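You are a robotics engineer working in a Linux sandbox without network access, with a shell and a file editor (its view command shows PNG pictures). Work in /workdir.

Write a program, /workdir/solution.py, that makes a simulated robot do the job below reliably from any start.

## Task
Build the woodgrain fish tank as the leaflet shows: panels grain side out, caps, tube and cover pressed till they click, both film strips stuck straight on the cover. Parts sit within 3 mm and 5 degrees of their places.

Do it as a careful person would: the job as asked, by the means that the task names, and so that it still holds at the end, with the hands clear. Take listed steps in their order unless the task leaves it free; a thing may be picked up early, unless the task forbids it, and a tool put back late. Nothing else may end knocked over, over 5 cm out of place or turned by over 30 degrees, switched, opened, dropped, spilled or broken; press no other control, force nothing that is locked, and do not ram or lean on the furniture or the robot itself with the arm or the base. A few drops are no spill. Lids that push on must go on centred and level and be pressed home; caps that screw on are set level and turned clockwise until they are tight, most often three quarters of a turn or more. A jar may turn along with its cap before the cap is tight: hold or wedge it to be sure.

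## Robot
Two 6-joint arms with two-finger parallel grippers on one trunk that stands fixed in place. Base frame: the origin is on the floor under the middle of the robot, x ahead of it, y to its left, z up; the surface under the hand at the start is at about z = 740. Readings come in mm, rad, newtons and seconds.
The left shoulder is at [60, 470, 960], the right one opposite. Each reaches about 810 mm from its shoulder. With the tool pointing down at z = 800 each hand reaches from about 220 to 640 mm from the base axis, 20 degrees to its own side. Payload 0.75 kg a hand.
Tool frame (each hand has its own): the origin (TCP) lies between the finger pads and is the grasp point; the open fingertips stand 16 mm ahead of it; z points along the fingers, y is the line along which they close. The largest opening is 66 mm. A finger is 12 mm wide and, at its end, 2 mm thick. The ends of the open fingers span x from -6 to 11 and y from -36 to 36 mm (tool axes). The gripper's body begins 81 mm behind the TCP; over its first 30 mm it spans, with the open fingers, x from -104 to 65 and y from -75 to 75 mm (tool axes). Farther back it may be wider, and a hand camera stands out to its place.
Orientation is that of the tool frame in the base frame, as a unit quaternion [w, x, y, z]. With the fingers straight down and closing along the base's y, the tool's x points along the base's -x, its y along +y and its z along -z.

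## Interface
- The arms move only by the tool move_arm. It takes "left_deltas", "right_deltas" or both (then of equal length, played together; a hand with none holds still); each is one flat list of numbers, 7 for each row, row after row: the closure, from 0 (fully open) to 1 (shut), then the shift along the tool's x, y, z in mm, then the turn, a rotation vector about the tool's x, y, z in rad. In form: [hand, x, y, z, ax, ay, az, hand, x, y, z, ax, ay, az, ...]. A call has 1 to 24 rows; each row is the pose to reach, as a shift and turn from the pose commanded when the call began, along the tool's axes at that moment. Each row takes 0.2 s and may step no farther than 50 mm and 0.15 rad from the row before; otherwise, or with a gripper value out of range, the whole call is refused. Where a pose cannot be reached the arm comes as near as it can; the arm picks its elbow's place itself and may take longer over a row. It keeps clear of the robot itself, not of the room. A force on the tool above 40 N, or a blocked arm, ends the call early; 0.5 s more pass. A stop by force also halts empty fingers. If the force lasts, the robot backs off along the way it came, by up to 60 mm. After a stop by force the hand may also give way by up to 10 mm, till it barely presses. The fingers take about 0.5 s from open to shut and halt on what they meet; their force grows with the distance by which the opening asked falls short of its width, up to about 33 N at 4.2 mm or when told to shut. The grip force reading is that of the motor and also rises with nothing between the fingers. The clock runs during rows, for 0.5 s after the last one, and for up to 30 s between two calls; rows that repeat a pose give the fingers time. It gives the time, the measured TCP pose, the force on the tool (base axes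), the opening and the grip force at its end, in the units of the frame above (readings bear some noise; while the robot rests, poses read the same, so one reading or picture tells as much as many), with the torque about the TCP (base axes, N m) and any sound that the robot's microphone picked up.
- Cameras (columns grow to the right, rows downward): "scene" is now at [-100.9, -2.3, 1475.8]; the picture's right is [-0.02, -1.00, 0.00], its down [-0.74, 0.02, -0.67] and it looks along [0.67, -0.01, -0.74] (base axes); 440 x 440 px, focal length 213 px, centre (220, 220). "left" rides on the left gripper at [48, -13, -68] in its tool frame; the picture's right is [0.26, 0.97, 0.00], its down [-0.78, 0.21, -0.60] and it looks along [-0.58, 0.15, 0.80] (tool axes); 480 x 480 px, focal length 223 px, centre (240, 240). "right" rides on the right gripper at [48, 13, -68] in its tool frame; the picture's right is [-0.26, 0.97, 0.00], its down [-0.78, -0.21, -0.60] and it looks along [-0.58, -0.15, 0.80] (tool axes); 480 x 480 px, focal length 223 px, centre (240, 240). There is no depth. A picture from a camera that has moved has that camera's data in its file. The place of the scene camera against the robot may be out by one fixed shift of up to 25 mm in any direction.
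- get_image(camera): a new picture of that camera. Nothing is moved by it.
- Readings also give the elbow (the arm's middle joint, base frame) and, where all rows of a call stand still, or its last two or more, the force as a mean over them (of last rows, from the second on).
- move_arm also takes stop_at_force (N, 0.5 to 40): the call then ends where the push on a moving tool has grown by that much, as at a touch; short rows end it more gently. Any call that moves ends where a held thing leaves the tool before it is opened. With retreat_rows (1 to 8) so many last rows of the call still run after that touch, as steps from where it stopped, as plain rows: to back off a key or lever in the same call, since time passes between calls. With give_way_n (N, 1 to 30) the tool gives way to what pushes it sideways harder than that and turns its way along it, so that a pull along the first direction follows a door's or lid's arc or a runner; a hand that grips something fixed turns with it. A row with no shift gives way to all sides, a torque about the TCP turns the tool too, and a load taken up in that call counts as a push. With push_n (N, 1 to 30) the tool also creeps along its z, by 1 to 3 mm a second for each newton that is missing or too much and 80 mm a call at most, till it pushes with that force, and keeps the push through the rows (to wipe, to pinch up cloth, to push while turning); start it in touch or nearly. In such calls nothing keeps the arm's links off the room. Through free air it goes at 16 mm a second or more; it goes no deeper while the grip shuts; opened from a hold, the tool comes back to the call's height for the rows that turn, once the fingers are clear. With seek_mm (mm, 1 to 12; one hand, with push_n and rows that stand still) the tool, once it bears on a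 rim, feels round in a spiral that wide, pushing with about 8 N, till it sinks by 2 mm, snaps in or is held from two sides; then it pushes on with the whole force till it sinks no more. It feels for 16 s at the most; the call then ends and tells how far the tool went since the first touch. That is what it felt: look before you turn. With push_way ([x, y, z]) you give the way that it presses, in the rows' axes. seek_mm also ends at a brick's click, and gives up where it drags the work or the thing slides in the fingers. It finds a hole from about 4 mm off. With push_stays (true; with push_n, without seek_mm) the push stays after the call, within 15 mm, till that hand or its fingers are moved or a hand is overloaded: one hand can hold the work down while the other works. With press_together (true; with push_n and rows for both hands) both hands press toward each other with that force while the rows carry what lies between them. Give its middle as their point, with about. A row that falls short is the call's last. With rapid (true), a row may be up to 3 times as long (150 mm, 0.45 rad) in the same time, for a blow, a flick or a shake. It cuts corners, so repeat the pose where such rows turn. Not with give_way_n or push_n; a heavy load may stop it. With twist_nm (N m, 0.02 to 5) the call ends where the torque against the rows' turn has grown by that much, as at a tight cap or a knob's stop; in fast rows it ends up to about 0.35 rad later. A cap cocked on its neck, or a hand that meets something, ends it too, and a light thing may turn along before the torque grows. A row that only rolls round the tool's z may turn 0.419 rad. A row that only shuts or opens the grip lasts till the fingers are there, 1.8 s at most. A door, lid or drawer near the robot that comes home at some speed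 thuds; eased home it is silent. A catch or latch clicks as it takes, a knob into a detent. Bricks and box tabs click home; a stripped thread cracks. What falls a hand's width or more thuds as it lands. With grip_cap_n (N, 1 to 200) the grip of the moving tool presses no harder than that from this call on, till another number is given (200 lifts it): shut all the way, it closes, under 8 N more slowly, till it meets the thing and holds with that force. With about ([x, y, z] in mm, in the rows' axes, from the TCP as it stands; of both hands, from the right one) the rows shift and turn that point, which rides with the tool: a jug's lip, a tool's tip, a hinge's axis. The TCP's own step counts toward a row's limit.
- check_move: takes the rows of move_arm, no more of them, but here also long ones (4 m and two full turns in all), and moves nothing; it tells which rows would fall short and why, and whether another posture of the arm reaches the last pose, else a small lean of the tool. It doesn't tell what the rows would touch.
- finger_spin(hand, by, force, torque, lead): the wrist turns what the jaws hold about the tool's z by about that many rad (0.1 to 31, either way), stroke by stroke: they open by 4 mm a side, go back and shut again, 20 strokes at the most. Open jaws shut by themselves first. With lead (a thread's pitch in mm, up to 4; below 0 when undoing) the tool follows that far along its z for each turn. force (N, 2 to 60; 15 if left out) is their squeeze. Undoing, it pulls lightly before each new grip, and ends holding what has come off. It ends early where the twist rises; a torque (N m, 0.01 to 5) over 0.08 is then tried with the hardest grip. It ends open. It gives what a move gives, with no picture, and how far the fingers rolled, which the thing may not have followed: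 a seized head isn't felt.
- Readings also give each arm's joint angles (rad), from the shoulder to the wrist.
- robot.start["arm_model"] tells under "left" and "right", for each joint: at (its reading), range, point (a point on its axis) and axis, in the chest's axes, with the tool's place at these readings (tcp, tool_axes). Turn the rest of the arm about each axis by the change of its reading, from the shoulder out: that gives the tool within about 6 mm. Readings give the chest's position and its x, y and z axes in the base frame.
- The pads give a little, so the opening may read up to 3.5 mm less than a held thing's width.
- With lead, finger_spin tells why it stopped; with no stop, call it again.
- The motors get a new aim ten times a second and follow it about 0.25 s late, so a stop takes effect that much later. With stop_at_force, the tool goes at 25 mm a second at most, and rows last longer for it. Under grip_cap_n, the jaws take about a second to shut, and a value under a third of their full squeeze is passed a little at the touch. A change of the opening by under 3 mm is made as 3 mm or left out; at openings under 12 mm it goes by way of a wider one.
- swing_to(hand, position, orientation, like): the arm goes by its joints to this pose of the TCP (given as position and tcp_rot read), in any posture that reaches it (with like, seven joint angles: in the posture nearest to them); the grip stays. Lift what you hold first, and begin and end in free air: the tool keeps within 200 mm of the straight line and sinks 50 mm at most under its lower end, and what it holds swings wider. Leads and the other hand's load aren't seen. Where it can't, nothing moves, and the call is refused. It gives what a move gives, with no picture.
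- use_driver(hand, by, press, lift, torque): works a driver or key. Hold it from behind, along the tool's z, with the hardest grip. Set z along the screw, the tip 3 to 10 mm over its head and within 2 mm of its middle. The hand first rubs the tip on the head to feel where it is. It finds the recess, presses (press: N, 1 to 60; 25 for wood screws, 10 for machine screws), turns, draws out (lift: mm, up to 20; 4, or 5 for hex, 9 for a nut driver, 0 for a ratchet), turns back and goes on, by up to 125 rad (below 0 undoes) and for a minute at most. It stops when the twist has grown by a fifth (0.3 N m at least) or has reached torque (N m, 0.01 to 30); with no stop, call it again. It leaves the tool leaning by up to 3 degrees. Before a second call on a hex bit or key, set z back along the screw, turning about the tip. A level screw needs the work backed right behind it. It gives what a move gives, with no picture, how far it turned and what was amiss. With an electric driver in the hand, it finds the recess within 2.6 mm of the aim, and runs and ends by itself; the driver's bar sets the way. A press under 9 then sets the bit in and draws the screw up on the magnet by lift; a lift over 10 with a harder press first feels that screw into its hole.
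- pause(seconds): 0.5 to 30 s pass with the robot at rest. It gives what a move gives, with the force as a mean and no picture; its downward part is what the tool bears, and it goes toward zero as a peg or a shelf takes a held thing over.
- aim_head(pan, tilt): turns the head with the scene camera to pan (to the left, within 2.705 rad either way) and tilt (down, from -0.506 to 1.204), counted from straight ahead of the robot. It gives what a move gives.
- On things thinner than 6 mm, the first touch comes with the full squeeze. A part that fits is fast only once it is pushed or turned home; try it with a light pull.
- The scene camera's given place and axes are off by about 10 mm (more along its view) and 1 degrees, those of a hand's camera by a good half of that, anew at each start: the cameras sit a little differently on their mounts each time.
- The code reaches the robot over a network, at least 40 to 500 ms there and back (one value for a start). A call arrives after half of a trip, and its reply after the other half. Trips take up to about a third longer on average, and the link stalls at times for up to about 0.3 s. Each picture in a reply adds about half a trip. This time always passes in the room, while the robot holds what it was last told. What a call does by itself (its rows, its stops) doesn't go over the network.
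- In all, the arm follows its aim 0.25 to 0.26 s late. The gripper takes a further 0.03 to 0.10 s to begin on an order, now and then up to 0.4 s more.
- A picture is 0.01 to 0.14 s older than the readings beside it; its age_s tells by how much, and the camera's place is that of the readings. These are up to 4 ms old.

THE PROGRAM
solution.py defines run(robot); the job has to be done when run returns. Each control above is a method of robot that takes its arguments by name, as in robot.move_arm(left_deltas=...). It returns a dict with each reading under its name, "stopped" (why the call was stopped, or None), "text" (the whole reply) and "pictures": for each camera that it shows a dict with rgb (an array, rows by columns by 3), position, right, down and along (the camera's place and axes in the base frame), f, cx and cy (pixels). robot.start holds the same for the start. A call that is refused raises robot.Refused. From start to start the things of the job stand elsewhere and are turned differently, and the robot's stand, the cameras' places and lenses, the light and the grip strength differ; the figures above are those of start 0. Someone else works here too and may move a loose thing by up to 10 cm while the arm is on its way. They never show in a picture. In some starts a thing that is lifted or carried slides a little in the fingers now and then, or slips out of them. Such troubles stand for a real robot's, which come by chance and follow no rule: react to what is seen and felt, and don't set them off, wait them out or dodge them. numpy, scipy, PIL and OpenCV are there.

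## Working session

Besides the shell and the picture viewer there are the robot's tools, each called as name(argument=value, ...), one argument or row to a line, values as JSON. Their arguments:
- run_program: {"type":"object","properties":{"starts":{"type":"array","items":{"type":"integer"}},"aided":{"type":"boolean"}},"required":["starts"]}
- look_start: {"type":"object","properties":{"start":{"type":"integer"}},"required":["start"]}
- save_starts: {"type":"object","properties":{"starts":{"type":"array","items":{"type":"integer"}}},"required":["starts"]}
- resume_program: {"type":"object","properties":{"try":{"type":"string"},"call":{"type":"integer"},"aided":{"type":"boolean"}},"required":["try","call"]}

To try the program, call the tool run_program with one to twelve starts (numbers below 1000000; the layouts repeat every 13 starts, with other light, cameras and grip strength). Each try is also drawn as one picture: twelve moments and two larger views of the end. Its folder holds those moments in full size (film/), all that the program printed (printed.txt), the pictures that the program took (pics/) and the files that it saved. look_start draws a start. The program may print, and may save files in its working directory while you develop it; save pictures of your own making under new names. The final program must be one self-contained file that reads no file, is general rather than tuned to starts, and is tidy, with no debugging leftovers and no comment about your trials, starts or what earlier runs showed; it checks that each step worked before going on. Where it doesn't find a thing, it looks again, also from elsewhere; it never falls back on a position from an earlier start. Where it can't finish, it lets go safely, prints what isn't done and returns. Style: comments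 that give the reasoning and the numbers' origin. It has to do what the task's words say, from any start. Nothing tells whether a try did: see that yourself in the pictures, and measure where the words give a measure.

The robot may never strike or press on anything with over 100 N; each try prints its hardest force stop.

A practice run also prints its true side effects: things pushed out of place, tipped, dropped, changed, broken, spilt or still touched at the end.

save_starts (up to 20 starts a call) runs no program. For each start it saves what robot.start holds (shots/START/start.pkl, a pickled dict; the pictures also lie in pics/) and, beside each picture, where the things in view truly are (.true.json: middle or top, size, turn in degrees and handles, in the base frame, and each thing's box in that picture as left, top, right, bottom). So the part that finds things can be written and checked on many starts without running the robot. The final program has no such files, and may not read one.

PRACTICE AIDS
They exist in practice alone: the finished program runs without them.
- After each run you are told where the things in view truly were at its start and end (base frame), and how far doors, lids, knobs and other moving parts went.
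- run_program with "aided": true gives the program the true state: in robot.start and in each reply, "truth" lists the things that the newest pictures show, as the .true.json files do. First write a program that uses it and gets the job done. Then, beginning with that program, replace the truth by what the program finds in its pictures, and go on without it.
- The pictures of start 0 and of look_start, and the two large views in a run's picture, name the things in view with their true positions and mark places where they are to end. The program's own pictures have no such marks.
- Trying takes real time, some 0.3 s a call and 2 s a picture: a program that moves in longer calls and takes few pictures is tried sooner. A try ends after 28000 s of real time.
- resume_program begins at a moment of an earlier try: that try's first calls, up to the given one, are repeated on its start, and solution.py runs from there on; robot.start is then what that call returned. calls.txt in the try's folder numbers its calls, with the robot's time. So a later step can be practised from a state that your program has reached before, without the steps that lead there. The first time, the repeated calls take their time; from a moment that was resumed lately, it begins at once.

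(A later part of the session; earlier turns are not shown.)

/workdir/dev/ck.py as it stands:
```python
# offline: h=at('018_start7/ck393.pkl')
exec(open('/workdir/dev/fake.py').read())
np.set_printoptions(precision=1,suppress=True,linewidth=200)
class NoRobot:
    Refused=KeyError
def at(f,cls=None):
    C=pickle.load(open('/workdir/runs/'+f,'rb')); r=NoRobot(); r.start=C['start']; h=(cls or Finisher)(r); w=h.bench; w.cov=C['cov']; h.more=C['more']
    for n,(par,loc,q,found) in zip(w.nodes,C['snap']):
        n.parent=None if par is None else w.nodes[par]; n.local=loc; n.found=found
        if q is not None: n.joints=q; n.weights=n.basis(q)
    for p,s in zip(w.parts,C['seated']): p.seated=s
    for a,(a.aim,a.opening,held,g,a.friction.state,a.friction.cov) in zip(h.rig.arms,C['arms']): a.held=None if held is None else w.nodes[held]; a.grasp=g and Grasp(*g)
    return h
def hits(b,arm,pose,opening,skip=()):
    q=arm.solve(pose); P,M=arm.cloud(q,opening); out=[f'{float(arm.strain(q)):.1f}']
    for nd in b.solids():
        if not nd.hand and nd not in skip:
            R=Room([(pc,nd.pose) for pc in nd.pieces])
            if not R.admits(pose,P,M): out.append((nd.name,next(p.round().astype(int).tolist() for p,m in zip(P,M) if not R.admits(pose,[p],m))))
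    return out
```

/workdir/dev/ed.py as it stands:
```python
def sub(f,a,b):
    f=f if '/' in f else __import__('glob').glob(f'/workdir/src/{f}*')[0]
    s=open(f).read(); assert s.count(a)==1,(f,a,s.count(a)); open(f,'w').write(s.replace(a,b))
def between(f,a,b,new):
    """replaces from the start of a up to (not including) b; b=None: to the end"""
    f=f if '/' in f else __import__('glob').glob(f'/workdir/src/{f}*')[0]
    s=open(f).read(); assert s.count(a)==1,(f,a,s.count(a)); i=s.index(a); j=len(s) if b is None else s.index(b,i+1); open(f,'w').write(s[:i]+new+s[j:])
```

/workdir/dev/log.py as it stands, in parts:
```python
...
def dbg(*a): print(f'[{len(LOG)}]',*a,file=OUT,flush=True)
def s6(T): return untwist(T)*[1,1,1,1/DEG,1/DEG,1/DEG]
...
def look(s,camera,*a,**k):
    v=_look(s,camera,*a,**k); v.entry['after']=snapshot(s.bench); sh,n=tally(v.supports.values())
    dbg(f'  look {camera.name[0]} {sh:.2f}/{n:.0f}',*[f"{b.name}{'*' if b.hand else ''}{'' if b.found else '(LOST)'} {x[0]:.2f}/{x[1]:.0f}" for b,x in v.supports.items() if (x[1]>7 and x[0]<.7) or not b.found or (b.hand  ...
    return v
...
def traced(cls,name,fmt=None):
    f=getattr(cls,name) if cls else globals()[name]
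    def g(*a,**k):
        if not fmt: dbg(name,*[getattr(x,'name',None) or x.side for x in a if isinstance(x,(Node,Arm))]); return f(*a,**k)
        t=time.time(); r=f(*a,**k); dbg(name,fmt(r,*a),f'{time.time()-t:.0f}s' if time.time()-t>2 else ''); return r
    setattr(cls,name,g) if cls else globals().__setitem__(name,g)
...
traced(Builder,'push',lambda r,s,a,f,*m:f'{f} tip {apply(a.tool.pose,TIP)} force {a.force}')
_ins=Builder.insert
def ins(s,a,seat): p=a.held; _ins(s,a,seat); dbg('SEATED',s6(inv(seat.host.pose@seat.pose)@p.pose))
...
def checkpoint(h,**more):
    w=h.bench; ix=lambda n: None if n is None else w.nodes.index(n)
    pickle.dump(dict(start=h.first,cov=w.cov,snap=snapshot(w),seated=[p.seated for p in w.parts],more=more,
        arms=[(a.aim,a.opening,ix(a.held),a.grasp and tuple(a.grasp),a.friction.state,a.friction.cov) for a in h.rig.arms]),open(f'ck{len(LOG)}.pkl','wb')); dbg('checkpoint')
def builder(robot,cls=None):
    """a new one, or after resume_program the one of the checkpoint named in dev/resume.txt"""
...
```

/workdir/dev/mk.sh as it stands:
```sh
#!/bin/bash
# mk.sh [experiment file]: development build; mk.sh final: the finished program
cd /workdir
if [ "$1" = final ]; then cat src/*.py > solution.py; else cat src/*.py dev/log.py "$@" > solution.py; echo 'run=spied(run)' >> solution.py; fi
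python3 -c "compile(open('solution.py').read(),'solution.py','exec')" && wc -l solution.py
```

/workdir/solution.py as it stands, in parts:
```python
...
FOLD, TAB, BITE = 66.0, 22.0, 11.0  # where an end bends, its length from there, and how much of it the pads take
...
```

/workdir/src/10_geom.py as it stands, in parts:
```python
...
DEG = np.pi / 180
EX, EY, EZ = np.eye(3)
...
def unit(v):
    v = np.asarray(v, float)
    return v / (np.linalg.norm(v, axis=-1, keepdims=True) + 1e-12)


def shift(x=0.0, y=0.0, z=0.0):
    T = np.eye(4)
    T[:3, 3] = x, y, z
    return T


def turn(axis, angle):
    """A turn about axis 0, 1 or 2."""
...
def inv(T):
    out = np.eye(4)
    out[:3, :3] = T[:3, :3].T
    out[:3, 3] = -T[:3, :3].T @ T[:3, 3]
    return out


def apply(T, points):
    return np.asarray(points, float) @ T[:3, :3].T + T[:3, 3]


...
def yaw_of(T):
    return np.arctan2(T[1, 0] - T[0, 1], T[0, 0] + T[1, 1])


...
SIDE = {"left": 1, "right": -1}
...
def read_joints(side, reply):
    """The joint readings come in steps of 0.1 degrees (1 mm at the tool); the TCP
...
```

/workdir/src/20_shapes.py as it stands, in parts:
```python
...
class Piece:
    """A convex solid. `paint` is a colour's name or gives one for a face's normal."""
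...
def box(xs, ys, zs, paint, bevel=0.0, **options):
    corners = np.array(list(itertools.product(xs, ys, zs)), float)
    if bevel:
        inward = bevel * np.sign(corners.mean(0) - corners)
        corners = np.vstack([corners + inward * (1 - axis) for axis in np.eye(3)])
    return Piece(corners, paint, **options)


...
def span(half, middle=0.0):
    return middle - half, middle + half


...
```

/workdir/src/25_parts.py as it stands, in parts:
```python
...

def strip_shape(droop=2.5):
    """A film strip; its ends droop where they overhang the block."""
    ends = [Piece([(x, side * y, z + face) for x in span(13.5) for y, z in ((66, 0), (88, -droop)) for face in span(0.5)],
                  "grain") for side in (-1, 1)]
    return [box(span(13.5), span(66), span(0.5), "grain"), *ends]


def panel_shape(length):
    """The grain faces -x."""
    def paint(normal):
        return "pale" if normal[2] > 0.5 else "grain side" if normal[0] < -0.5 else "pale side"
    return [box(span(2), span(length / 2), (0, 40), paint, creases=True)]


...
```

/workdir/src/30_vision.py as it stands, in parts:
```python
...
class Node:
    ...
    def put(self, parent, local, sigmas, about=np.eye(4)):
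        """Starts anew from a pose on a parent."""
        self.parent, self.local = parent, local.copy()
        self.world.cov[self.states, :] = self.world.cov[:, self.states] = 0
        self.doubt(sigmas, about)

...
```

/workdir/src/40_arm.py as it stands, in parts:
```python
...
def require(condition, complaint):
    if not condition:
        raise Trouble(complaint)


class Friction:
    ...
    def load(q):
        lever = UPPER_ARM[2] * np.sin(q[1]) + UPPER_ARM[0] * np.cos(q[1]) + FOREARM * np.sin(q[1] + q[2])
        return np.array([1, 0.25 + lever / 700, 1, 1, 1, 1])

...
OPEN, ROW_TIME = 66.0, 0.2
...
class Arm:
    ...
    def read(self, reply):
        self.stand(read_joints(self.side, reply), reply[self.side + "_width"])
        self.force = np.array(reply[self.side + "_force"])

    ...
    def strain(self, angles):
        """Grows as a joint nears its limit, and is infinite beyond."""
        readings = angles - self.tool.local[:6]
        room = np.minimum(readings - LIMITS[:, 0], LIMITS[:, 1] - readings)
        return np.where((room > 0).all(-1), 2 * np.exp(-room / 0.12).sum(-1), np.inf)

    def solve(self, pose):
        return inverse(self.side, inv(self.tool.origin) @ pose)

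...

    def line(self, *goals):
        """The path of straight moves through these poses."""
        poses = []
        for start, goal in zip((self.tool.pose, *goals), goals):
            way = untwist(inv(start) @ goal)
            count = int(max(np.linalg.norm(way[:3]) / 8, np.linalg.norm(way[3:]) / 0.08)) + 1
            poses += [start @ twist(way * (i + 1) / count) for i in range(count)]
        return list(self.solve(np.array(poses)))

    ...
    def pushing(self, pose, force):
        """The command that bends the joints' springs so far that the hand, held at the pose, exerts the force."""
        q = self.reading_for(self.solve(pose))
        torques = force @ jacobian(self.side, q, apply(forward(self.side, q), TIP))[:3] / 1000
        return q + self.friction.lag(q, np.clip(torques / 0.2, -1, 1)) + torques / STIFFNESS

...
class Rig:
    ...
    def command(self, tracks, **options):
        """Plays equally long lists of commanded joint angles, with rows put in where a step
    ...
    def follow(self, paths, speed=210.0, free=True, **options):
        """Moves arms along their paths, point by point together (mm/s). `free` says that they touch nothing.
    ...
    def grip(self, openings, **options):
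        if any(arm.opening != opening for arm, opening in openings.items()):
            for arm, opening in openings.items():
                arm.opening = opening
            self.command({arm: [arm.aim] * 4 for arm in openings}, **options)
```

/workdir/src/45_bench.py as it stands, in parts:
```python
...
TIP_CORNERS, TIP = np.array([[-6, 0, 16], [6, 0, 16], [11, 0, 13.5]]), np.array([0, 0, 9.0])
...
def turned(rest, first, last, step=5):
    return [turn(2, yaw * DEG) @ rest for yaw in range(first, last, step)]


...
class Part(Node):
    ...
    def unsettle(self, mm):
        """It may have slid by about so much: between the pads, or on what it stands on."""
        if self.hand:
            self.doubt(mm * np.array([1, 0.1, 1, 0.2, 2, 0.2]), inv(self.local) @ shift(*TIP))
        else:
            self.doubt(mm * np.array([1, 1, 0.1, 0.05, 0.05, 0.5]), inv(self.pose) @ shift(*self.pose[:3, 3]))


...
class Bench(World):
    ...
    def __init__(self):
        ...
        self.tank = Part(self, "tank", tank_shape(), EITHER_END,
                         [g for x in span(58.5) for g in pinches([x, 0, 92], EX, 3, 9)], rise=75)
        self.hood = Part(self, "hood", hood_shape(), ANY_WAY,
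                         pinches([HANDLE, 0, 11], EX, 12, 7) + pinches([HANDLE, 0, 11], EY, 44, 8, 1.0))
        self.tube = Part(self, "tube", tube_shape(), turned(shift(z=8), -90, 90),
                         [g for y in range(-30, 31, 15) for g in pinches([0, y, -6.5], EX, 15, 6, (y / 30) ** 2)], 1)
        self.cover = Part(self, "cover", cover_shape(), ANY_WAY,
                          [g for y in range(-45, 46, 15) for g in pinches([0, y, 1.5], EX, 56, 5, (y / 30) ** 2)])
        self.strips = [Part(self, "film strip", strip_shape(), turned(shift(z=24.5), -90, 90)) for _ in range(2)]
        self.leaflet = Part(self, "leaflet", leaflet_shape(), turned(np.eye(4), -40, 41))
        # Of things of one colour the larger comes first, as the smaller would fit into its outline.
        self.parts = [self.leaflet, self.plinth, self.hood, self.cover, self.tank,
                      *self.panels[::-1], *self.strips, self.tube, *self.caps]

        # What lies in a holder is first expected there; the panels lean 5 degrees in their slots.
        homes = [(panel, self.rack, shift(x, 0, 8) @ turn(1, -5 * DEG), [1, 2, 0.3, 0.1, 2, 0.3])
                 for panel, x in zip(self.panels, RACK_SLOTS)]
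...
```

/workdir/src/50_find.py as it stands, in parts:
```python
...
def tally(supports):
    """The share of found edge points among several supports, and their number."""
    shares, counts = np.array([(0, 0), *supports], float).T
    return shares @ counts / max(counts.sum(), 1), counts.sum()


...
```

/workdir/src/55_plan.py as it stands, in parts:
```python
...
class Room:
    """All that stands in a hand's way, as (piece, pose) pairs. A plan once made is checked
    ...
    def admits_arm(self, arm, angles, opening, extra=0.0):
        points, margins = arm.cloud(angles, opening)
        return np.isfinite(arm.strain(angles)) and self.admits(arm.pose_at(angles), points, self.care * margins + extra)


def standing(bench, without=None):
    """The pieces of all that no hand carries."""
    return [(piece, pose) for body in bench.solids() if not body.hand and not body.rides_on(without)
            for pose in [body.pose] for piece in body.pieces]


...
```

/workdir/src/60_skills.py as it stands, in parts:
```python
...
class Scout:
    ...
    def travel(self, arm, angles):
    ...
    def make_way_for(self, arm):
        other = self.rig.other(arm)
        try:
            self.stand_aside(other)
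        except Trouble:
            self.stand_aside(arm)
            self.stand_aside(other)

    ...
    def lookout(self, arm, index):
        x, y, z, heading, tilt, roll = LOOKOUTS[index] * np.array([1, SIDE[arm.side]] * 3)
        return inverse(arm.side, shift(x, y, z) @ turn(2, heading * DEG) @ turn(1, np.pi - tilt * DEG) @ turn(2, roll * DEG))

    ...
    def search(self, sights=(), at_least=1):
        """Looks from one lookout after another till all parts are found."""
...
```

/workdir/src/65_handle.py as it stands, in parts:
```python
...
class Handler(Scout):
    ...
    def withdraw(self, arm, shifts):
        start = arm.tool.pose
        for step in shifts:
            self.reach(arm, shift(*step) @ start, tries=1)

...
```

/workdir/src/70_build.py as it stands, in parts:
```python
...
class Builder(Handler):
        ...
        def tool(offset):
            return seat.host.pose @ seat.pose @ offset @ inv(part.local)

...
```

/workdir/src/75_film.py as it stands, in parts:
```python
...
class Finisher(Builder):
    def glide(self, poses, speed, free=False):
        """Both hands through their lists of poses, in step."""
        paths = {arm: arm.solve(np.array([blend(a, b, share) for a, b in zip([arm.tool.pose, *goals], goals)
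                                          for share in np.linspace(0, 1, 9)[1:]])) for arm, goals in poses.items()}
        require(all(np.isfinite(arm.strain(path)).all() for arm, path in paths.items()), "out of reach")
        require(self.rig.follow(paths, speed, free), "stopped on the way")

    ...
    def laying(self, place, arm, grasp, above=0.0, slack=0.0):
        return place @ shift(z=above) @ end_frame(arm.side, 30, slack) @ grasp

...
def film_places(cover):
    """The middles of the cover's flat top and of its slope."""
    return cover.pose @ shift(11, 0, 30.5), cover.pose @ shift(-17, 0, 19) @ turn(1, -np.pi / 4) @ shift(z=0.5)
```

View /workdir/v/a.png

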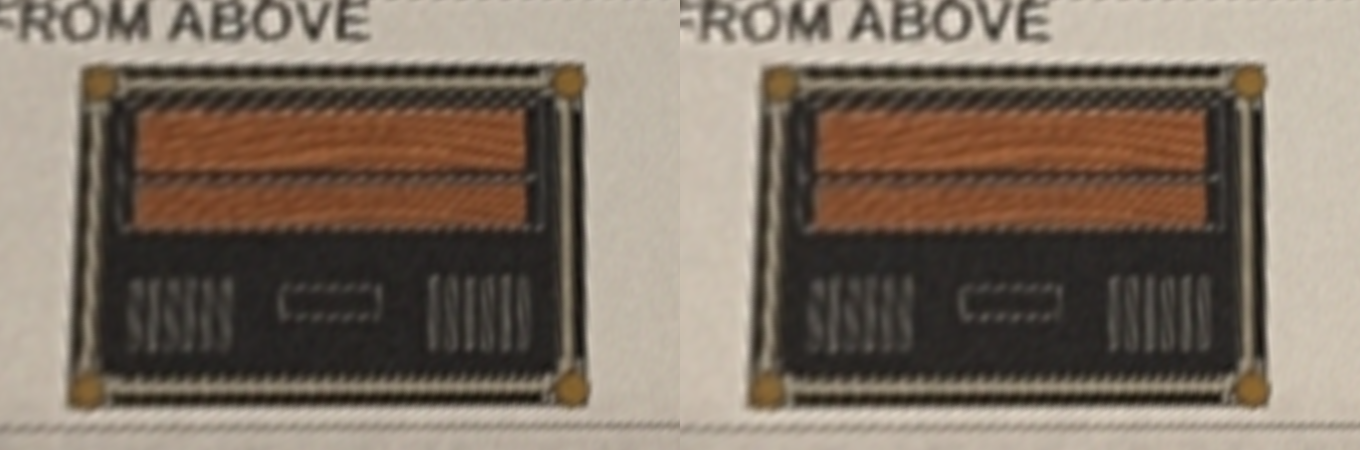

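```bash
cd /workdir
cat > exp/e6.py <<'E'
def run(robot):
    h=builder(robot,Finisher); b,rig=h.bench,h.rig; arms=rig.arms; G=dict(zip(arms,h.more['G']))
    def see(tag,cams=None):
        for c in cams or (rig.right.camera,): h.look(c)
        dbg(tag,*[f'{a.force}' for a in arms],*[apply(inv(place())@a.tool.pose,[0,0,27]) for a in arms],[(*t['centre'],t['yaw'],t['tilt']) for t in robot.truth if ('strip' in t['name'] and t['centre'][2]>800) or 'cover' in t['name']])
    place=lambda: film_places(b.cover)[0]
    def go(x,z,slack,tag): h.glide({a:[h.laying(place()@shift(x),a,G[a],z,slack)] for a in arms},20); see(tag)
    go(0,20,1,'near'); go(0,8,1,'near'); go(0,4,3,'sagging on'); go(5,4,3,'aside'); go(0,4,3,'back'); go(0,12,3,'up'); go(0,20,4,'up'); go(0,30,6,'up'); go(0,45,9,'up')
    go(0,20,1,'near'); go(0,-1,1,'down'); go(4,0,1,'aside'); go(0,0,1,'back'); go(0,10,3,'up'); go(0,20,6,'up'); go(0,30,9,'up'); go(0,45,14,'up')
E
echo 021_start7/ck428.pkl >> dev/resume.txt; dev/mk.sh exp/e6.py; tail -22 runs/021_start7/calls.txt | head -8
```

```text
2099 solution.py
422 795.8 s get_image
423 796.4 s get_image
424 802.2 s move_arm
425 804.9 s move_arm
426 805.1 s get_image
427 805.6 s get_image
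428 808.0 s move_arm
429 808.1 s get_image
```

resume_program(
  try="021_start7",
  call=425,
  aided=true,
)

```text
start 7: the program ran to its end; ended at 805 s after 0 calls; force stops 0; side effects: aq film0 is still touched; picture: runs/022_start7/film.png
truly, at the start (base frame, mm): fish tank plinth middle [531.0, 50.0, 777.0], turned -94.0 degrees; long woodgrain panel middle [394.0, 330.0, 777.0], turned -90.0 degrees; long woodgrain panel middle [432.0, 330.0, 777.0], turned -90.0 degrees; short woodgrain panel middle [318.0, 330.0, 777.0], turned -90.0 degrees; short woodgrain panel middle [356.0, 330.0, 777.0], turned -90.0 degrees; small clear tank middle [537.0, 320.0, 809.0], turned -90.0 degrees; small tank hood middle [572.0, -307.0, 764.0], turned -83.0 degrees; small woodgrain film strip middle [310.0, 50.0, 772.0], turned -90.0 degrees; small woodgrain film strip middle [365.0, 50.0, 772.0], turned -90.0 degrees; corner cap middle [276.0, -162.0, 758.0], turned -51.0 degrees; corner cap middle [478.0, -156.0, 758.0], turned 42.0 degrees; corner cap middle [544.0, -163.0, 758.0], turned 115.0 degrees; corner cap middle [501.0, -98.0, 758.0], turned -176.0 degrees; lamp tube middle [335.0, -250.0, 768.0], turned -90.0 degrees; light cover middle [417.0, -250.0, 764.0], turned -90.0 degrees; waxed film block middle [338.0, 50.0, 761.0], turned -90.0 degrees
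truly, at the end (base frame, mm): fish tank plinth middle [460.0, 30.0, 777.0], turned -91.0 degrees; long woodgrain panel middle [526.0, 29.0, 777.0], turned 89.0 degrees; long woodgrain panel middle [393.0, 31.0, 777.0], turned -91.0 degrees; short woodgrain panel middle [459.0, -76.0, 777.0], turned 0.0 degrees; small clear tank middle [459.0, 31.0, 817.0], turned -91.0 degrees; small tank hood middle [459.0, 30.0, 887.0], turned -91.0 degrees; small woodgrain film strip middle [499.0, 31.0, 953.0], turned -90.0 degrees; small woodgrain film strip middle [364.0, 50.0, 772.0], turned -90.0 degrees; corner cap middle [526.0, -78.0, 807.0], turned -13.0 degrees; corner cap middle [391.0, -77.0, 807.0], turned 111.0 degrees; light cover middle [489.0, 30.0, 896.0], turned -90.0 degrees; green project board middle [445.0, 50.0, 744.0], turned -90.0 degrees; waxed film block middle [336.0, 50.0, 761.0], turned -90.0 degrees; woodgrain fish tank leaflet middle [757.0, 101.0, 873.0], turned -88.0 degrees; wooden panel stand middle [375.0, 330.0, 758.0], turned -90.0 degrees; wooden tube rest middle [336.0, -250.0, 761.0], turned -90.0 degrees
se: raise Exception('no checkpoint fits')
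          ^^^^^^^^^^^^^^^^^^^^^^^^^^^^^^^^^^^^^
Exception: no checkpoint fits

calls 0 pics 0 real 0 in calls 0
```

```bash
cd /workdir && python3 - <<'E'
exec(open('/workdir/dev/ed.py').read())
between('/workdir/dev/log.py',"    for f in open('/workdir/dev/resume.txt')","    robot.start=C['start']","""    Cs={f:pickle.load(open('/workdir/runs/'+f,'rb')) for f in open('/workdir/dev/resume.txt').read().split()[::-1]}
    f=min(Cs,key=lambda f:max(np.abs(q-read_joints(s,now)).max() for s,q in zip(SIDE,[x[2] for x in Cs[f]['snap'] if x[2] is not None]))); C=Cs[f]
""")
E
dev/mk.sh exp/e6.py
```

```text
2097 solution.py
```

resume_program(
  try="021_start7",
  call=425,
  aided=true,
)

```text
start 7: the program ran to its end; ended at 848 s after 34 calls; force stops 0; side effects: aq film0 is still touched; picture: runs/023_start7/film.png
truly, at the start (base frame, mm): fish tank plinth middle [531.0, 50.0, 777.0], turned -94.0 degrees; long woodgrain panel middle [394.0, 330.0, 777.0], turned -90.0 degrees; long woodgrain panel middle [432.0, 330.0, 777.0], turned -90.0 degrees; short woodgrain panel middle [318.0, 330.0, 777.0], turned -90.0 degrees; short woodgrain panel middle [356.0, 330.0, 777.0], turned -90.0 degrees; small clear tank middle [537.0, 320.0, 809.0], turned -90.0 degrees; small tank hood middle [572.0, -307.0, 764.0], turned -83.0 degrees; small woodgrain film strip middle [310.0, 50.0, 772.0], turned -90.0 degrees; small woodgrain film strip middle [365.0, 50.0, 772.0], turned -90.0 degrees; corner cap middle [276.0, -162.0, 758.0], turned -51.0 degrees; corner cap middle [478.0, -156.0, 758.0], turned 42.0 degrees; corner cap middle [544.0, -163.0, 758.0], turned 115.0 degrees; corner cap middle [501.0, -98.0, 758.0], turned -176.0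 degrees; lamp tube middle [335.0, -250.0, 768.0], turned -90.0 degrees; light cover middle [417.0, -250.0, 764.0], turned -90.0 degrees; waxed film block middle [338.0, 50.0, 761.0], turned -90.0 degrees
truly, at the end (base frame, mm): fish tank plinth middle [460.0, 30.0, 777.0], turned -91.0 degrees; long woodgrain panel middle [527.0, 29.0, 777.0], turned 89.0 degrees; long woodgrain panel middle [393.0, 31.0, 777.0], turned -91.0 degrees; short woodgrain panel middle [459.0, -76.0, 777.0], turned 0.0 degrees; short woodgrain panel middle [461.0, 137.0, 777.0], turned 179.0 degrees; small clear tank middle [460.0, 31.0, 817.0], turned -91.0 degrees; small tank hood middle [461.0, 30.0, 887.0], turned -91.0 degrees; small woodgrain film strip middle [502.0, 29.0, 946.0], turned -90.0 degrees; small woodgrain film strip middle [364.0, 50.0, 772.0], turned -90.0 degrees; corner cap middle [526.0, -78.0, 807.0], turned -13.0 degrees; corner cap middle [394.0, 138.0, 807.0], turned -170.0 degrees; corner cap middle [391.0, -77.0, 807.0], turned 111.0 degrees; light cover middle [491.0, 30.0, 896.0], turned -90.0 degrees; green project board middle [445.0, 50.0, 744.0], turned -90.0 degrees; waxed film block middle [336.0, 50.0, 761.0], turned -90.0 degrees; woodgrain fish tank leaflet middle [757.0, 101.0, 873.0], turned -88.0 degrees
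calls 462 pics 17 real 93 in calls 88
```

```bash
cd /workdir && grep -v look runs/023_start7/dbg.txt | sed 's/\.0,/,/g; s/  */ /g' | cut -c1-170; python3 dev/ov.py 023_start7 4 300 432:200:310:110- 436:200:310:110- 442:200:310:110- 446:200:310:110- 452:200:310:110-  456:200:310:110- 458:200:310:110- 460:200:310:110-
```

```text
[430] near [ 0. -2.5 -0.5] [ 4.2 2.6 -0.9] [-0.7 64. 19.8] [ 0.2 -64.9 20.6] [(500, 29, 937, -90, 0), (489, 30, 896, -90, 0)]
[432] near [ 1. -1.6 -0.4] [ 1.6 2. -0.8] [-1.2 64.4 7.4] [ -0.4 -64.7 8.2] [(499, 30, 924, -90, 0), (489, 30, 896, -90, 0)]
[434] sagging on [-2.1 0.9 -0.4] [ 1. -0.7 -0.3] [-0.5 65.1 2.4] [ -0.2 -64. 4.1] [(500, 30, 919, -90, 0), (490, 30, 896, -90, 0)]
[436] aside [ 2.5 -0.8 -0.5] [ 1. 0.3 -0.6] [ 4.9 63.5 1.1] [ 5.4 -64.1 4.1] [(505, 29, 919, -91, 11), (489, 30, 896, -90, 0)]
[438] back [ 0.1 -0.9 -0.7] [ 0.9 0.9 -0.6] [-0.3 64. 1.4] [ -0.1 -63.4 4.8] [(501, 30, 920, -90, 9), (490, 30, 896, -90, 0)]
[440] up [ 2.5 -0.6 -0.5] [-0.7 -0.7 0.1] [ 0.2 63.1 10.8] [ 0.1 -63.2 13.9] [(501, 29, 924, -91, 1), (490, 30, 896, -90, 0)]
[442] up [-0.1 0.6 0. ] [ 0.6 0.4 -0.2] [-0.1 62.8 19.4] [ 0.2 -62.7 20.1] [(501, 30, 930, -90, 1), (490, 30, 896, -90, 0)]
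[444] up [ 0.6 -0.3 -0.6] [2.8 1.5 0.9] [ 0.4 60.9 30. ] [ 0.6 -59.8 32.8] [(501, 30, 938, -90, 2), (490, 30, 896, -90, 0)]
[446] up [-0.2 0.1 -0.2] [ 0.5 -0.4 0. ] [ 0.4 57.9 43.3] [ 0.2 -57.9 45.3] [(501, 29, 949, -90, 2), (490, 30, 896, -90, 0)]
[448] near [-2.6 -0.2 0. ] [-2.2 -0.4 -0.8] [-1.6 64.7 19.4] [ -1.3 -65.1 20.3] [(500, 29, 937, -90, 0), (490, 30, 896, -90, 0)]
[450] down [ 0.5 -0.9 1.7] [-2.2 -1.2 0.2] [-0.7 64.5 0.6] [ -0.8 -64.9 1.5] [(500, 29, 918, -90, 0), (490, 29, 896, -90, 0)]
[452] aside [-1.3 -1.2 2.8] [0. 1.5 1.3] [ 1.5 63.8 0.6] [ 0.3 -63.1 1.8] [(503, 29, 918, -90, 0), (492, 29, 896, -90, 1)]
[454] back [ 2.4 -1.5 0. ] [0.6 0.1 0.2] [ 0.5 64.2 1. ] [ -0.6 -64.8 1.9] [(502, 29, 918, -90, 2), (491, 29, 896, -91, 0)]
[456] up [ 3.7 -1.6 0.5] [-1.4 -0.7 -1.5] [ 0.7 63.6 8.8] [ 0.1 -63.6 10.4] [(502, 29, 922, -90, 3), (491, 29, 896, -91, 0)]
[458] up [ 4.6 -1.8 -0.3] [ 2.8 1.8 -0.1] [ 0.5 60.6 18.5] [ 0.1 -59.2 23.1] [(502, 30, 928, -90, 1), (491, 30, 896, -90, 0)]
[460] up [ 2.4 -0.9 -1.2] [ 1. -0.3 -0.3] [ 0.2 58.1 29.2] [ 0.1 -57.7 29.9] [(502, 29, 934, -90, 0), (491, 30, 896, -90, 0)]
[462] up [ 2.9 -0.9 -0.3] [ 2.8 1.1 -0.1] [ 0.5 53. 43.8] [ -0.1 -52.5 47. ] [(502, 29, 946, -90, 3), (491, 30, 896, -90, 0)]
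```

View /workdir/v/a.png

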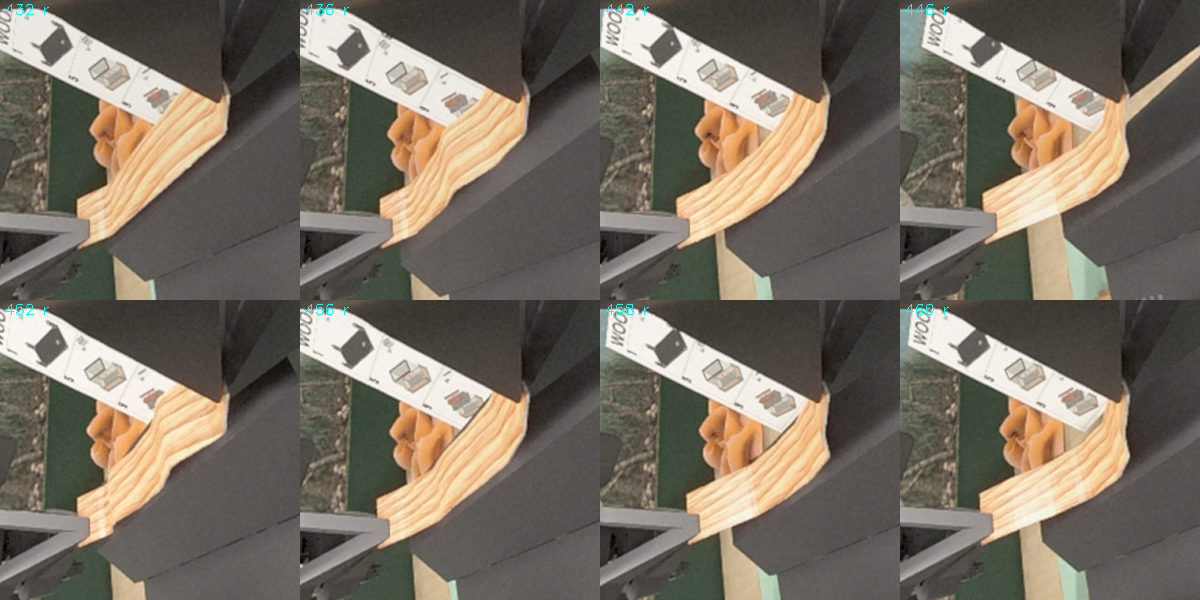

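```bash
cd /workdir
python3 - <<'E'
exec(open('/workdir/dev/ed.py').read())
between('20','def strip_shape','def panel_shape','''FOLD, TAB = 66.0, 22.0  # where a film strip's end bends, and its length from there


def strip_shape(bend):
    """Its ends are bent up by so many degrees; on the block they droop."""
    end = apply(shift(y=FOLD) @ turn(0, bend * DEG), list(itertools.product(span(13.5), (0, TAB), span(0.5))))
    return [box(span(13.5), span(FOLD), span(0.5), "grain"), Piece(end, "grain"), Piece(end * [1, -1, 1], "grain")]


''')
sub('45','strip_shape()','strip_shape(-6.5)')
E
cat > src/75_film.py <<'E'
# ----------------------------------------------------------------------------
# The film strips. They are limp, so each hand pinches one overhanging end by
# its faces and the two carry a strip between them.
# ----------------------------------------------------------------------------

BEND = 34.0  # degrees: the flattest that a hand can point with its palm clear of the board
BITE = 11.0  # how much of an end the pads take

# The strips' places on the cover: the middles of its flat top and of its slope.
FILM_PLACES = {"top": shift(11, 0, 30.5), "slope": shift(-17, 0, 19) @ turn(1, -np.pi / 4) @ shift(z=0.5)}

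# Stages of a hand: its opening, and how far its lower finger is outward and upward of where it holds the end.
ABOVE, BESIDE, UNDER = (22, 18, 30), (22, 18, -13), (22, -0.5, -20)
# Fingers shut on the flat strip would drive it lengthwise, so the lower one first raises the end to their slant.
SHUTTING = ((22, 0, -2), (14, 0, -1), (6, 0, -1), (0, 0, 1))
# The hands come together as they rise, so that the strip peels off from both ends instead of being stretched.
PEELING = ((0, -4, 12), (0, -9, 24), (0, -12, 40), (0, -6, 55))


def end_pose(side, slant, way_round, opening, out, up):
    """The tool's pose against the strip. It may come at a slant, and with its camera on either side."""
    end = turn(2, np.pi * (side == "right")) @ shift(0, FOLD + out, up) @ turn(0, BEND * DEG)
    return (end @ shift(0, TAB - BITE / 2, opening / 2) @ turn(2, slant * DEG) @ turn(0, np.pi / 2)
            @ turn(2, way_round * DEG) @ shift(z=BITE / 2 - TIP_CORNERS[0, 2]))


class Ends:
    """Both hands at the ends of one strip."""

    def __init__(self, rig, strip, place):
        self.rig, room = rig, Room(standing(strip.world, strip))
        stages = [(strip.pose, stage) for stage in (ABOVE, BESIDE, UNDER, SHUTTING[0], PEELING[-1], (0, -6, 130))]
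        stages += [(place, stage) for stage in (PEELING[-1], (6, 0, 0), (6, 25, 17))]

        def cost(arm, way):
            angles = [arm.solve(frame @ end_pose(arm.side, *way, *stage)) for frame, stage in stages]
            if all(room.admits_arm(arm, q, stage[0]) for q, (_, stage) in zip(angles, stages)):
                return arm.strain(np.array(angles)).max() + abs(way[0]) / 20 + way[1] / 360
            return np.inf

        self.ways = {}
        for arm in rig.arms:
            least, self.ways[arm] = min((cost(arm, way), way) for way in itertools.product(range(-30, 31, 10), (0, 180)))
            require(np.isfinite(least), "no room for a hand at the film strip's end")

    def pose(self, arm, stage):
        return end_pose(arm.side, *self.ways[arm], *stage)

    def move(self, frames, stages, speed, free=True):
        """Takes the hands, in step, through these stages at these poses of the strip."""
        paths = {}
        for arm in self.rig.arms:
            arm.opening = stages[-1][0]
            paths[arm] = arm.line(*(frame @ self.pose(arm, stage) for frame in frames for stage in stages), steps=8)
            require(np.isfinite(arm.strain(np.array(paths[arm]))).all(), "out of reach")
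        require(self.rig.follow(paths, speed, free), "stopped on the way")

    def between(self):
        """The pose of the strip, if it is taut between the hands and they hold it as planned."""
        halves = [arm.tool.pose @ inv(self.pose(arm, (0, 0, 0))) for arm in self.rig.arms]
        left, right = apply(halves[0], FOLD * EY), apply(halves[1], -FOLD * EY)
        along = unit(left - right)
        across = unit(np.cross(along, sum(halves)[:3, 2]))
        pose = shift(*(left + right) / 2)
        pose[:3, :3] = np.column_stack([across, along, np.cross(across, along)])
        return pose


class Finisher(Builder):
    def peel(self, strip, ends):
        arms = self.rig.arms
        self.rig.grip({arm: ABOVE[0] for arm in arms})
        for arm in arms:
            self.travel(arm, arm.solve(strip.pose @ ends.pose(arm, ABOVE)))
        for stage in (BESIDE, UNDER):
            for arm in arms:
                self.look(arm.camera)
            require(strip.found, "the film strip has been moved")
            ends.move([strip.pose], [stage], 40)
        strip.found = False
        for stage in SHUTTING:
            ends.move([strip.pose], [stage], 25)
        ends.move([strip.pose], PEELING, 25, free=False)

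    def see_strip(self, strip, pose, bend, sigmas):
        """Tells whether both hands' cameras show the strip at about that pose."""
        cover = self.bench.cover
        strip.pieces, strip.found = strip_shape(bend), True
        strip.put(cover, inv(cover.pose) @ pose, sigmas)
        share, count = tally(self.look(arm.camera).supports.get(strip, (0, 0)) for arm in self.rig.arms)
        return strip.found and share > 0.6 and count > 15

    def lay(self, strip, ends, place):
        """Lays the strip on taut: slack would stick down as a hump. The hands aim 1 mm too far
        apart each, which their soft joints turn into a pull of a few newtons."""
        cover, rig = self.bench.cover, self.rig
        over = cover.pose @ FILM_PLACES["top"]
        ends.move([shift(z=over[2, 3] - strip.pose[2, 3]) @ strip.pose, over], PEELING[-1:], 90)
        ends.move([cover.pose @ place], [(0, -1, 30), (0, 1, 7)], 60, free=False)
        require(self.see_strip(strip, ends.between(), BEND, [3, 1.5, 0.5, 0.3, 2, 1.5]), "the film strip has slipped out")
        slip = inv(strip.pose) @ ends.between()
        slip = shift(*slip[:2, 3]) @ turn(2, yaw_of(slip))
        for _ in range(4):
            ends.move([cover.pose @ place @ slip], [(0, 1, 4)], 20, free=False)
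            if np.abs((inv(cover.pose @ place @ slip) @ ends.between())[:2, 3]).max() < 0.7:
                break
        ends.move([cover.pose @ place @ slip], [(0, 1, -1.5)], 10, free=False)
        rig.command({arm: [arm.pushing(arm.tool.pose, np.zeros(3))] * 2 for arm in rig.arms})
        rig.grip({arm: 6.0 for arm in rig.arms})
        ends.move([ends.between()], [(6, 25, 17)], 20, free=False)
        strip.seated = True

    def dab(self, strip, arm):
        """Presses the arm's half of the strip down with the shut fingertips, from the middle outward.

        On the slope the push leans only half as far as the face does, so that the tank doesn't tip."""
        normal = strip.pose[:3, 2]
        way, room = -unit(normal + EZ), Room(standing(self.bench))
        spots = apply(strip.pose, np.outer(np.arange(0.5, 4) * TAB * SIDE[arm.side], EY) + 0.5 * EZ)

        def touches(attitude):
            corners = apply(attitude, np.vstack([TIP_CORNERS + side * EY for side in (-2, 2)]))
            depths = -corners @ normal
            tip = corners[depths > depths.max() - 1].mean(0)
            return [shift(*spot - tip) @ attitude for spot in spots]

        attitudes = [turn(0, -lean * DEG * SIDE[arm.side]) @ pose for lean in (0, 20) for pose in turned(turn(1, np.pi), 0, 360, 45)]
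        options = sorted(map(touches, attitudes), key=lambda poses: arm.strain(arm.solve(shift(z=30) @ np.array(poses))).max())
        poses = next((poses for poses in options
                      if all(room.admits_arm(arm, arm.solve(shift(*-3 * way) @ pose), 0) for pose in poses)), None)
        require(poses, "no way to press the film strip down")
        self.rig.grip({arm: 0.0})
        self.travel(arm, arm.solve(shift(z=30) @ poses[0]))
        for last, pose in zip([poses[0], *poses], poses):
            self.rig.follow({arm: arm.line(shift(*-7 * way) @ last, shift(*-7 * way) @ pose, pose)}, 35, free=False)
            self.rig.command({arm: [arm.pushing(pose, force * way) for force in (4, 8, 8, 8)]})
        self.withdraw(arm, [-30 * way])

    def stick_film(self, place):
        """Takes the next step toward a strip stuck at that place on the cover. Tells whether it is."""
        bench, arms = self.bench, self.rig.arms
        if not all(part.found for part in bench.parts):
            self.search()
        for arm in arms:
            self.make_way_for(arm)
        strip = next((strip for strip in bench.strips if strip.found and not strip.seated), None)
        require(strip and bench.cover.found, "a part isn't in sight")
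        ends = Ends(self.rig, strip, bench.cover.pose @ place)
        self.peel(strip, ends)
        self.lay(strip, ends, place)
        self.rig.grip({arm: OPEN / 3 for arm in arms})
        bench.plinth.unsettle(1)
        require(self.see_strip(strip, bench.cover.pose @ place, 0, [2, 2, 0.2, 0.1, 0.3, 1]), "the film strip doesn't lie flat")
        for arm in arms:
            self.make_way_for(arm)
            self.dab(strip, arm)
        return True


E
python3 - <<'E'
exec(open('/workdir/dev/ed.py').read())
sub('40','''    def line(self, *goals):
        """The path of straight moves through these poses."""''','''    def line(self, *goals, steps=0):
        """The path of straight moves through these poses, each in so many steps or as many as it needs."""''')
sub('40','count = int(max(np.linalg.norm(way[:3]) / 8','count = steps or int(max(np.linalg.norm(way[:3]) / 8')
sub('/workdir/dev/log.py',"_ins=Builder.insert","""traced(Finisher,'see_strip',lambda r,h,s,*a:f'{r} {min((s6(inv(p)@s.local) for p in FILM_PLACES.values()),key=np.linalg.norm)}')
traced(Ends,'__init__',lambda r,e,*a:list(e.ways.values()))
traced(Ends,'move',lambda r,e,f,s,*a:f'{s[-1]} {s6(inv(f[-1])@e.between())} {e.rig.left.force} {e.rig.right.force}')
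traced(Finisher,'dab')
_ins=Builder.insert""")
E
cat > exp/e5.py <<'E'
def run(robot):
    h=builder(robot,Finisher); b,rig=h.bench,h.rig
    for name,place in FILM_PLACES.items():
        checkpoint(h); h.stick_film(place)
    for a in rig.arms:
        h.make_way_for(a); rig.grip({a:OPEN}); h.travel(a,h.lookout(a,2)); h.look(a.camera)
E
dev/mk.sh exp/e5.py; python3 - <<'E'
exec(open('/workdir/dev/ck.py').read())
h=at('018_start7/ck393.pkl'); b=h.bench
for k in (0,1):
  for p in FILM_PLACES.values():
        try: print(k,Ends(h.rig,b.strips[k],b.cover.pose@p).ways.values())
        except Trouble as e: print(k,e)
E
```

```text
2201 solution.pyTraceback (most recent call last):
  File "<stdin>", line 2, in <module>
  File "<string>", line 7, in between
AssertionError: ('/workdir/src/20_shapes.py', 'def strip_shape', 0)
Traceback (most recent call last):
  File "<stdin>", line 5, in <module>
  File "<string>", line 43, in __init__
  File "<string>", line 43, in <genexpr>
  File "<string>", line 36, in cost
  File "<string>", line 22, in end_pose
NameError: name 'FOLD' is not defined
```

```bash
cd /workdir && python3 - <<'E'
exec(open('/workdir/dev/ed.py').read())
between('25','def strip_shape','def panel_shape','''FOLD, TAB = 66.0, 22.0  # where a film strip's end bends, and its length from there


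def strip_shape(bend):
    """Its ends are bent up by so many degrees; on the block they droop."""
    end = apply(shift(y=FOLD) @ turn(0, bend * DEG), list(itertools.product(span(13.5), (0, TAB), span(0.5))))
    return [box(span(13.5), span(FOLD), span(0.5), "grain"), Piece(end, "grain"), Piece(end * [1, -1, 1], "grain")]


''')
sub('45','strip_shape()','strip_shape(-6.5)')
E
dev/mk.sh exp/e5.py; python3 - <<'E'
exec(open('/workdir/dev/ck.py').read())
h=at('018_start7/ck393.pkl'); b=h.bench
for k in (0,1):
  for p in FILM_PLACES.values():
        try: print(k,Ends(h.rig,b.strips[k],b.cover.pose@p).ways.values())
        except Trouble as e: print(k,e)
E
```

```text
2203 solution.py
0 dict_values([(0, 180), (0, 0)])
0 dict_values([(0, 0), (0, 0)])
1 dict_values([(0, 180), (-10, 0)])
1 dict_values([(0, 180), (-10, 0)])
```

resume_program(
  try="018_start7",
  call=392,
  aided=true,
)

```text
start 7: the program ran to its end; ended at 850 s after 45 calls; force stops 0; side effects: none; picture: runs/024_start7/film.png
truly, at the start (base frame, mm): fish tank plinth middle [531.0, 50.0, 777.0], turned -94.0 degrees; long woodgrain panel middle [394.0, 330.0, 777.0], turned -90.0 degrees; long woodgrain panel middle [432.0, 330.0, 777.0], turned -90.0 degrees; short woodgrain panel middle [318.0, 330.0, 777.0], turned -90.0 degrees; short woodgrain panel middle [356.0, 330.0, 777.0], turned -90.0 degrees; small clear tank middle [537.0, 320.0, 809.0], turned -90.0 degrees; small tank hood middle [572.0, -307.0, 764.0], turned -83.0 degrees; small woodgrain film strip middle [310.0, 50.0, 772.0], turned -90.0 degrees; small woodgrain film strip middle [365.0, 50.0, 772.0], turned -90.0 degrees; corner cap middle [276.0, -162.0, 758.0], turned -51.0 degrees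; corner cap middle [478.0, -156.0, 758.0], turned 42.0 degrees; corner cap middle [544.0, -163.0, 758.0], turned 115.0 degrees; corner cap middle [501.0, -98.0, 758.0], turned -176.0 degrees; lamp tube middle [335.0, -250.0, 768.0], turned -90.0 degrees; light cover middle [417.0, -250.0, 764.0], turned -90.0 degrees; waxed film block middle [338.0, 50.0, 761.0], turned -90.0 degrees
truly, at the end (base frame, mm): fish tank plinth middle [460.0, 30.0, 777.0], turned -91.0 degrees; long woodgrain panel middle [526.0, 29.0, 777.0], turned 89.0 degrees; long woodgrain panel middle [393.0, 31.0, 777.0], turned -91.0 degrees; short woodgrain panel middle [459.0, -76.0, 777.0], turned 0.0 degrees; short woodgrain panel middle [460.0, 137.0, 777.0], turned 179.0 degrees; small clear tank middle [459.0, 31.0, 817.0], turned -91.0 degrees; small tank hood middle [458.0, 30.0, 887.0], turned -91.0 degrees; small woodgrain film strip middle [497.0, 32.0, 912.0], turned -91.0 degrees; small woodgrain film strip middle [361.0, 51.0, 772.0], turned -90.0 degrees; corner cap middle [528.0, 137.0, 807.0], turned 57.0 degrees; corner cap middle [526.0, -78.0, 807.0], turned -13.0 degrees; light cover middle [488.0, 29.0, 896.0], turned -90.0 degrees; wooden panel stand middle [375.0, 330.0, 758.0], turned -90.0 degrees; wooden tube rest middle [336.0, -250.0, 761.0], turned -90.0 degrees; folded teal t-shirt middle [479.0, -719.0, 769.0], turned -89.0 degrees; folded teal t-shirt middle [496.0, -714.0, 749.0], turned -91.0 degrees
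solution.py", line 744, in require
    raise Trouble(complaint)
<run_path>.Trouble: no way to press the film strip down

calls 438 pics 8 real 124 in calls 120
```

```bash
cd /workdir && sed 's/  */ /g; s/finger\* [0-9./]* \?//g' runs/024_start7/dbg.txt | grep '^\[' | cut -c1-150; python3 - <<'E'
import pickle
D=pickle.load(open('/workdir/runs/024_start7/log.pkl','rb'))
for i,e in enumerate(D['log']):
    r=e['rep']
    if e['name']=='move_arm': print(i+1,[(*map(int,t['centre']),int(t['yaw']),t['tilt']) for t in r.get('truth') or [] if 'strip' in t['name'] or 'cover' in t['name']])
E
```

```text
[393] checkpoint
[395] __init__ [(0, 180), (0, 0)] 
[399] look l 0.91/590 short panel 0.47/38
[400] look r 0.94/611 cap 0.67/18
[401] move (22, 18, -13) [ 0.7 1.3 -3.6 -0.6 -0. -0.1] [-1.1 0.7 1.1] [-0.7 -0.9 0.2] 3s
[402] look l 0.90/563 short panel 0.38/21 cap 0.67/12
[403] look r 0.90/575 short panel 0.30/20 cap 0.60/42
[404] move (22, -0.5, -20) [ 1.1 0.5 -10.6 -0. -0.1 0.4] [ 0.1 -0.6 -0.6] [-0.4 -0.1 -0.7] 
[405] move (22, 0, -2) [-1.3 -0.3 3.4 0.6 0.5 0.3] [ 0.1 0. -1.8] [ 0.4 -0.5 -1.1] 3s
[406] move (14, 0, -1) [ 0.4 0.6 4.5 -0.3 -0.1 -0.1] [ 0.3 0. -0.5] [ 1.8 0.2 -1. ] 2s
[407] move (6, 0, -1) [ 0.1 0.2 1.8 0.1 -0.1 -0.4] [-0.7 -0.3 0.7] [ 0.5 -0.6 -0.7] 2s
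[408] move (0, 0, 1) [-0.1 0.4 2.6 -0.1 -0.1 -0.2] [ 0.8 -2.5 -0.1] [0.2 0.5 0.4] 3s
[409] move (0, -6, 55) [-0.5 0.2 53.5 -0.6 0. -0.5] [ 3. 0.5 -2. ] [-2.5 0.3 -0.2] 8s
[411] move (0, -6, 55) [-1.3 0.8 51.2 -1.9 0.4 -0.3] [ 2.8 -0.5 0.2] [-1.4 0.5 -0.7] 12s
[412] move (0, 1, 7) [-0.9 0.1 7.8 0.4 0.1 -0.3] [ 3.1 -2.2 0.3] [ 0. 2.1 -1.4] 3s
[413] look l 0.80/278 plinth 0.28/36
[414] look r 0.87/291 film strip 0.67/61
[414] see_strip True [ 0.4 -1.5 8.1 0.5 2.4 0.3] 2s
[415] move (0, 1, 4) [-1.9 0.4 3.6 -0.1 0.1 -0.6] [ 1.9 -3.4 -0.6] [4.2 4.7 0. ] 3s
[416] move (0, 1, 4) [-1.7 0.6 4.1 -0.4 0.1 -0.6] [ 2. -2.6 -0.4] [4.1 3. 0. ] 2s
[417] move (0, 1, 4) [-1.8 0.4 4.2 -0.1 -0. -0.6] [ 2.7 -2.4 0.5] [-2. 1.1 -0.8] 2s
[418] move (0, 1, 4) [-2. 0.9 5.1 -1.4 0.3 -0.6] [ 2.7 -2.2 -1. ] [1.7 4.1 0.3] 2s
[419] move (0, 1, -1.5) [-1.7 0.1 0.9 0. 0.1 -0.6] [ 2.6 -1.8 2.2] [-0.4 0.6 2.6] 5s
[422] move (6, 25, 17) [-1.3 0.6 17.7 -0.6 0.1 0.2] [ 0.7 -0.1 -0.8] [ 1.3 0.5 -0.1] 4s
[424] look l 0.79/496 plinth 0.69/54 short panel 0.37/128
[425] look r 0.94/501
[425] see_strip True [-1.8 2.4 0.2 -0. -0. -0.8] 2s
[426] dab film strip left
[438] dab film strip right
[438] TROUBLE no way to press the film strip down
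[438] Traceback (most recent call last):
394 [(310, 50, 772, -90, 0), (365, 50, 772, -90, 0), (489, 30, 896, -90, 0)]
395 [(310, 50, 772, -90, 0), (365, 50, 772, -90, 0), (489, 30, 896, -90, 0)]
396 [(310, 50, 772, -90, 0), (365, 50, 772, -90, 0), (489, 30, 896, -90, 0)]
397 [(310, 50, 772, -90, 0), (365, 50, 772, -90, 0), (489, 30, 896, -90, 0)]
398 [(310, 50, 772, -90, 0), (365, 50, 772, -90, 0), (489, 30, 896, -90, 0)]
401 [(310, 50, 772, -90, 0), (365, 50, 772, -90, 0), (489, 30, 896, -90, 0)]
404 [(310, 50, 772, -90, 0), (365, 50, 772, -90, 0), (489, 30, 896, -90, 0)]
405 [(310, 50, 778, -90, 0), (365, 50, 772, -90, 0), (489, 30, 896, -90, 0)]
406 [(310, 50, 780, -90, 0), (365, 50, 772, -90, 0), (489, 30, 896, -90, 0)]
407 [(310, 50, 780, -90, 0), (365, 50, 772, -90, 0), (489, 30, 896, -90, 0)]
408 [(310, 50, 781, -90, 0), (365, 50, 772, -90, 0), (489, 30, 896, -90, 0)]
409 [(309, 50, 824, -90, 1), (361, 51, 772, -90, 0), (489, 30, 896, -90, 0)]
410 [(446, 36, 962, -90, 3), (361, 51, 772, -90, 0), (489, 30, 896, -90, 0)]
411 [(499, 31, 961, -90, 3), (361, 51, 772, -90, 0), (489, 30, 896, -90, 0)]
412 [(499, 30, 926, -90, 0), (361, 51, 772, -90, 0), (489, 30, 896, -90, 0)]
415 [(497, 32, 921, -91, 0), (361, 51, 772, -90, 0), (489, 30, 896, -90, 0)]
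416 [(498, 33, 921, -91, 0), (361, 51, 772, -90, 0), (489, 30, 896, -90, 0)]
417 [(497, 32, 922, -91, 0), (361, 51, 772, -90, 0), (489, 30, 896, -90, 0)]
418 [(497, 33, 922, -91, 1), (361, 51, 772, -90, 0), (489, 30, 896, -90, 0)]
419 [(498, 32, 918, -91, 0), (361, 51, 772, -90, 0), (489, 30, 896, -90, 0)]
420 [(498, 32, 918, -91, 0), (361, 51, 772, -90, 0), (489, 30, 896, -90, 0)]
421 [(498, 32, 917, -91, 0), (361, 51, 772, -90, 0), (489, 30, 896, -90, 0)]
422 [(497, 32, 912, -91, 0), (361, 51, 772, -90, 0), (489, 29, 896, -91, 0)]
423 [(497, 32, 912, -91, 0), (361, 51, 772, -90, 0), (489, 29, 896, -91, 0)]
426 [(497, 32, 912, -91, 0), (361, 51, 772, -90, 0), (489, 29, 896, -91, 0)]
427 [(497, 32, 912, -91, 0), (361, 51, 772, -90, 0), (489, 29, 896, -91, 0)]
428 [(497, 32, 912, -91, 0), (361, 51, 772, -90, 0), (489, 29, 896, -91, 0)]
429 [(497, 32, 912, -91, 0), (361, 51, 772, -90, 0), (489, 29, 896, -91, 0)]
430 [(497, 32, 912, -91, 0), (361, 51, 772, -90, 0), (489, 29, 896, -91, 0)]
431 [(497, 32, 912, -91, 0), (361, 51, 772, -90, 0), (489, 29, 896, -91, 0)]
432 [(497, 32, 912, -91, 0), (361, 51, 772, -90, 0), (488, 29, 896, -90, 0)]
433 [(497, 32, 912, -91, 0), (361, 51, 772, -90, 0), (489, 29, 896, -91, 0)]
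434 [(497, 32, 912, -91, 0), (361, 51, 772, -90, 0), (489, 29, 896, -91, 0)]
435 [(497, 32, 912, -91, 0), (361, 51, 772, -90, 0), (488, 29, 896, -91, 0)]
436 [(497, 32, 912, -91, 0), (361, 51, 772, -90, 0), (488, 29, 896, -90, 0)]
437 [(497, 32, 912, -91, 0), (361, 51, 772, -90, 0), (488, 29, 896, -90, 0)]
438 [(497, 32, 912, -91, 0), (361, 51, 772, -90, 0), (488, 29, 896, -90, 0)]
```

```bash
cd /workdir && python3 dev/ov.py 024_start7 2 600 413:280:320:75 414:215:320:75
```

```text
(no output)
```

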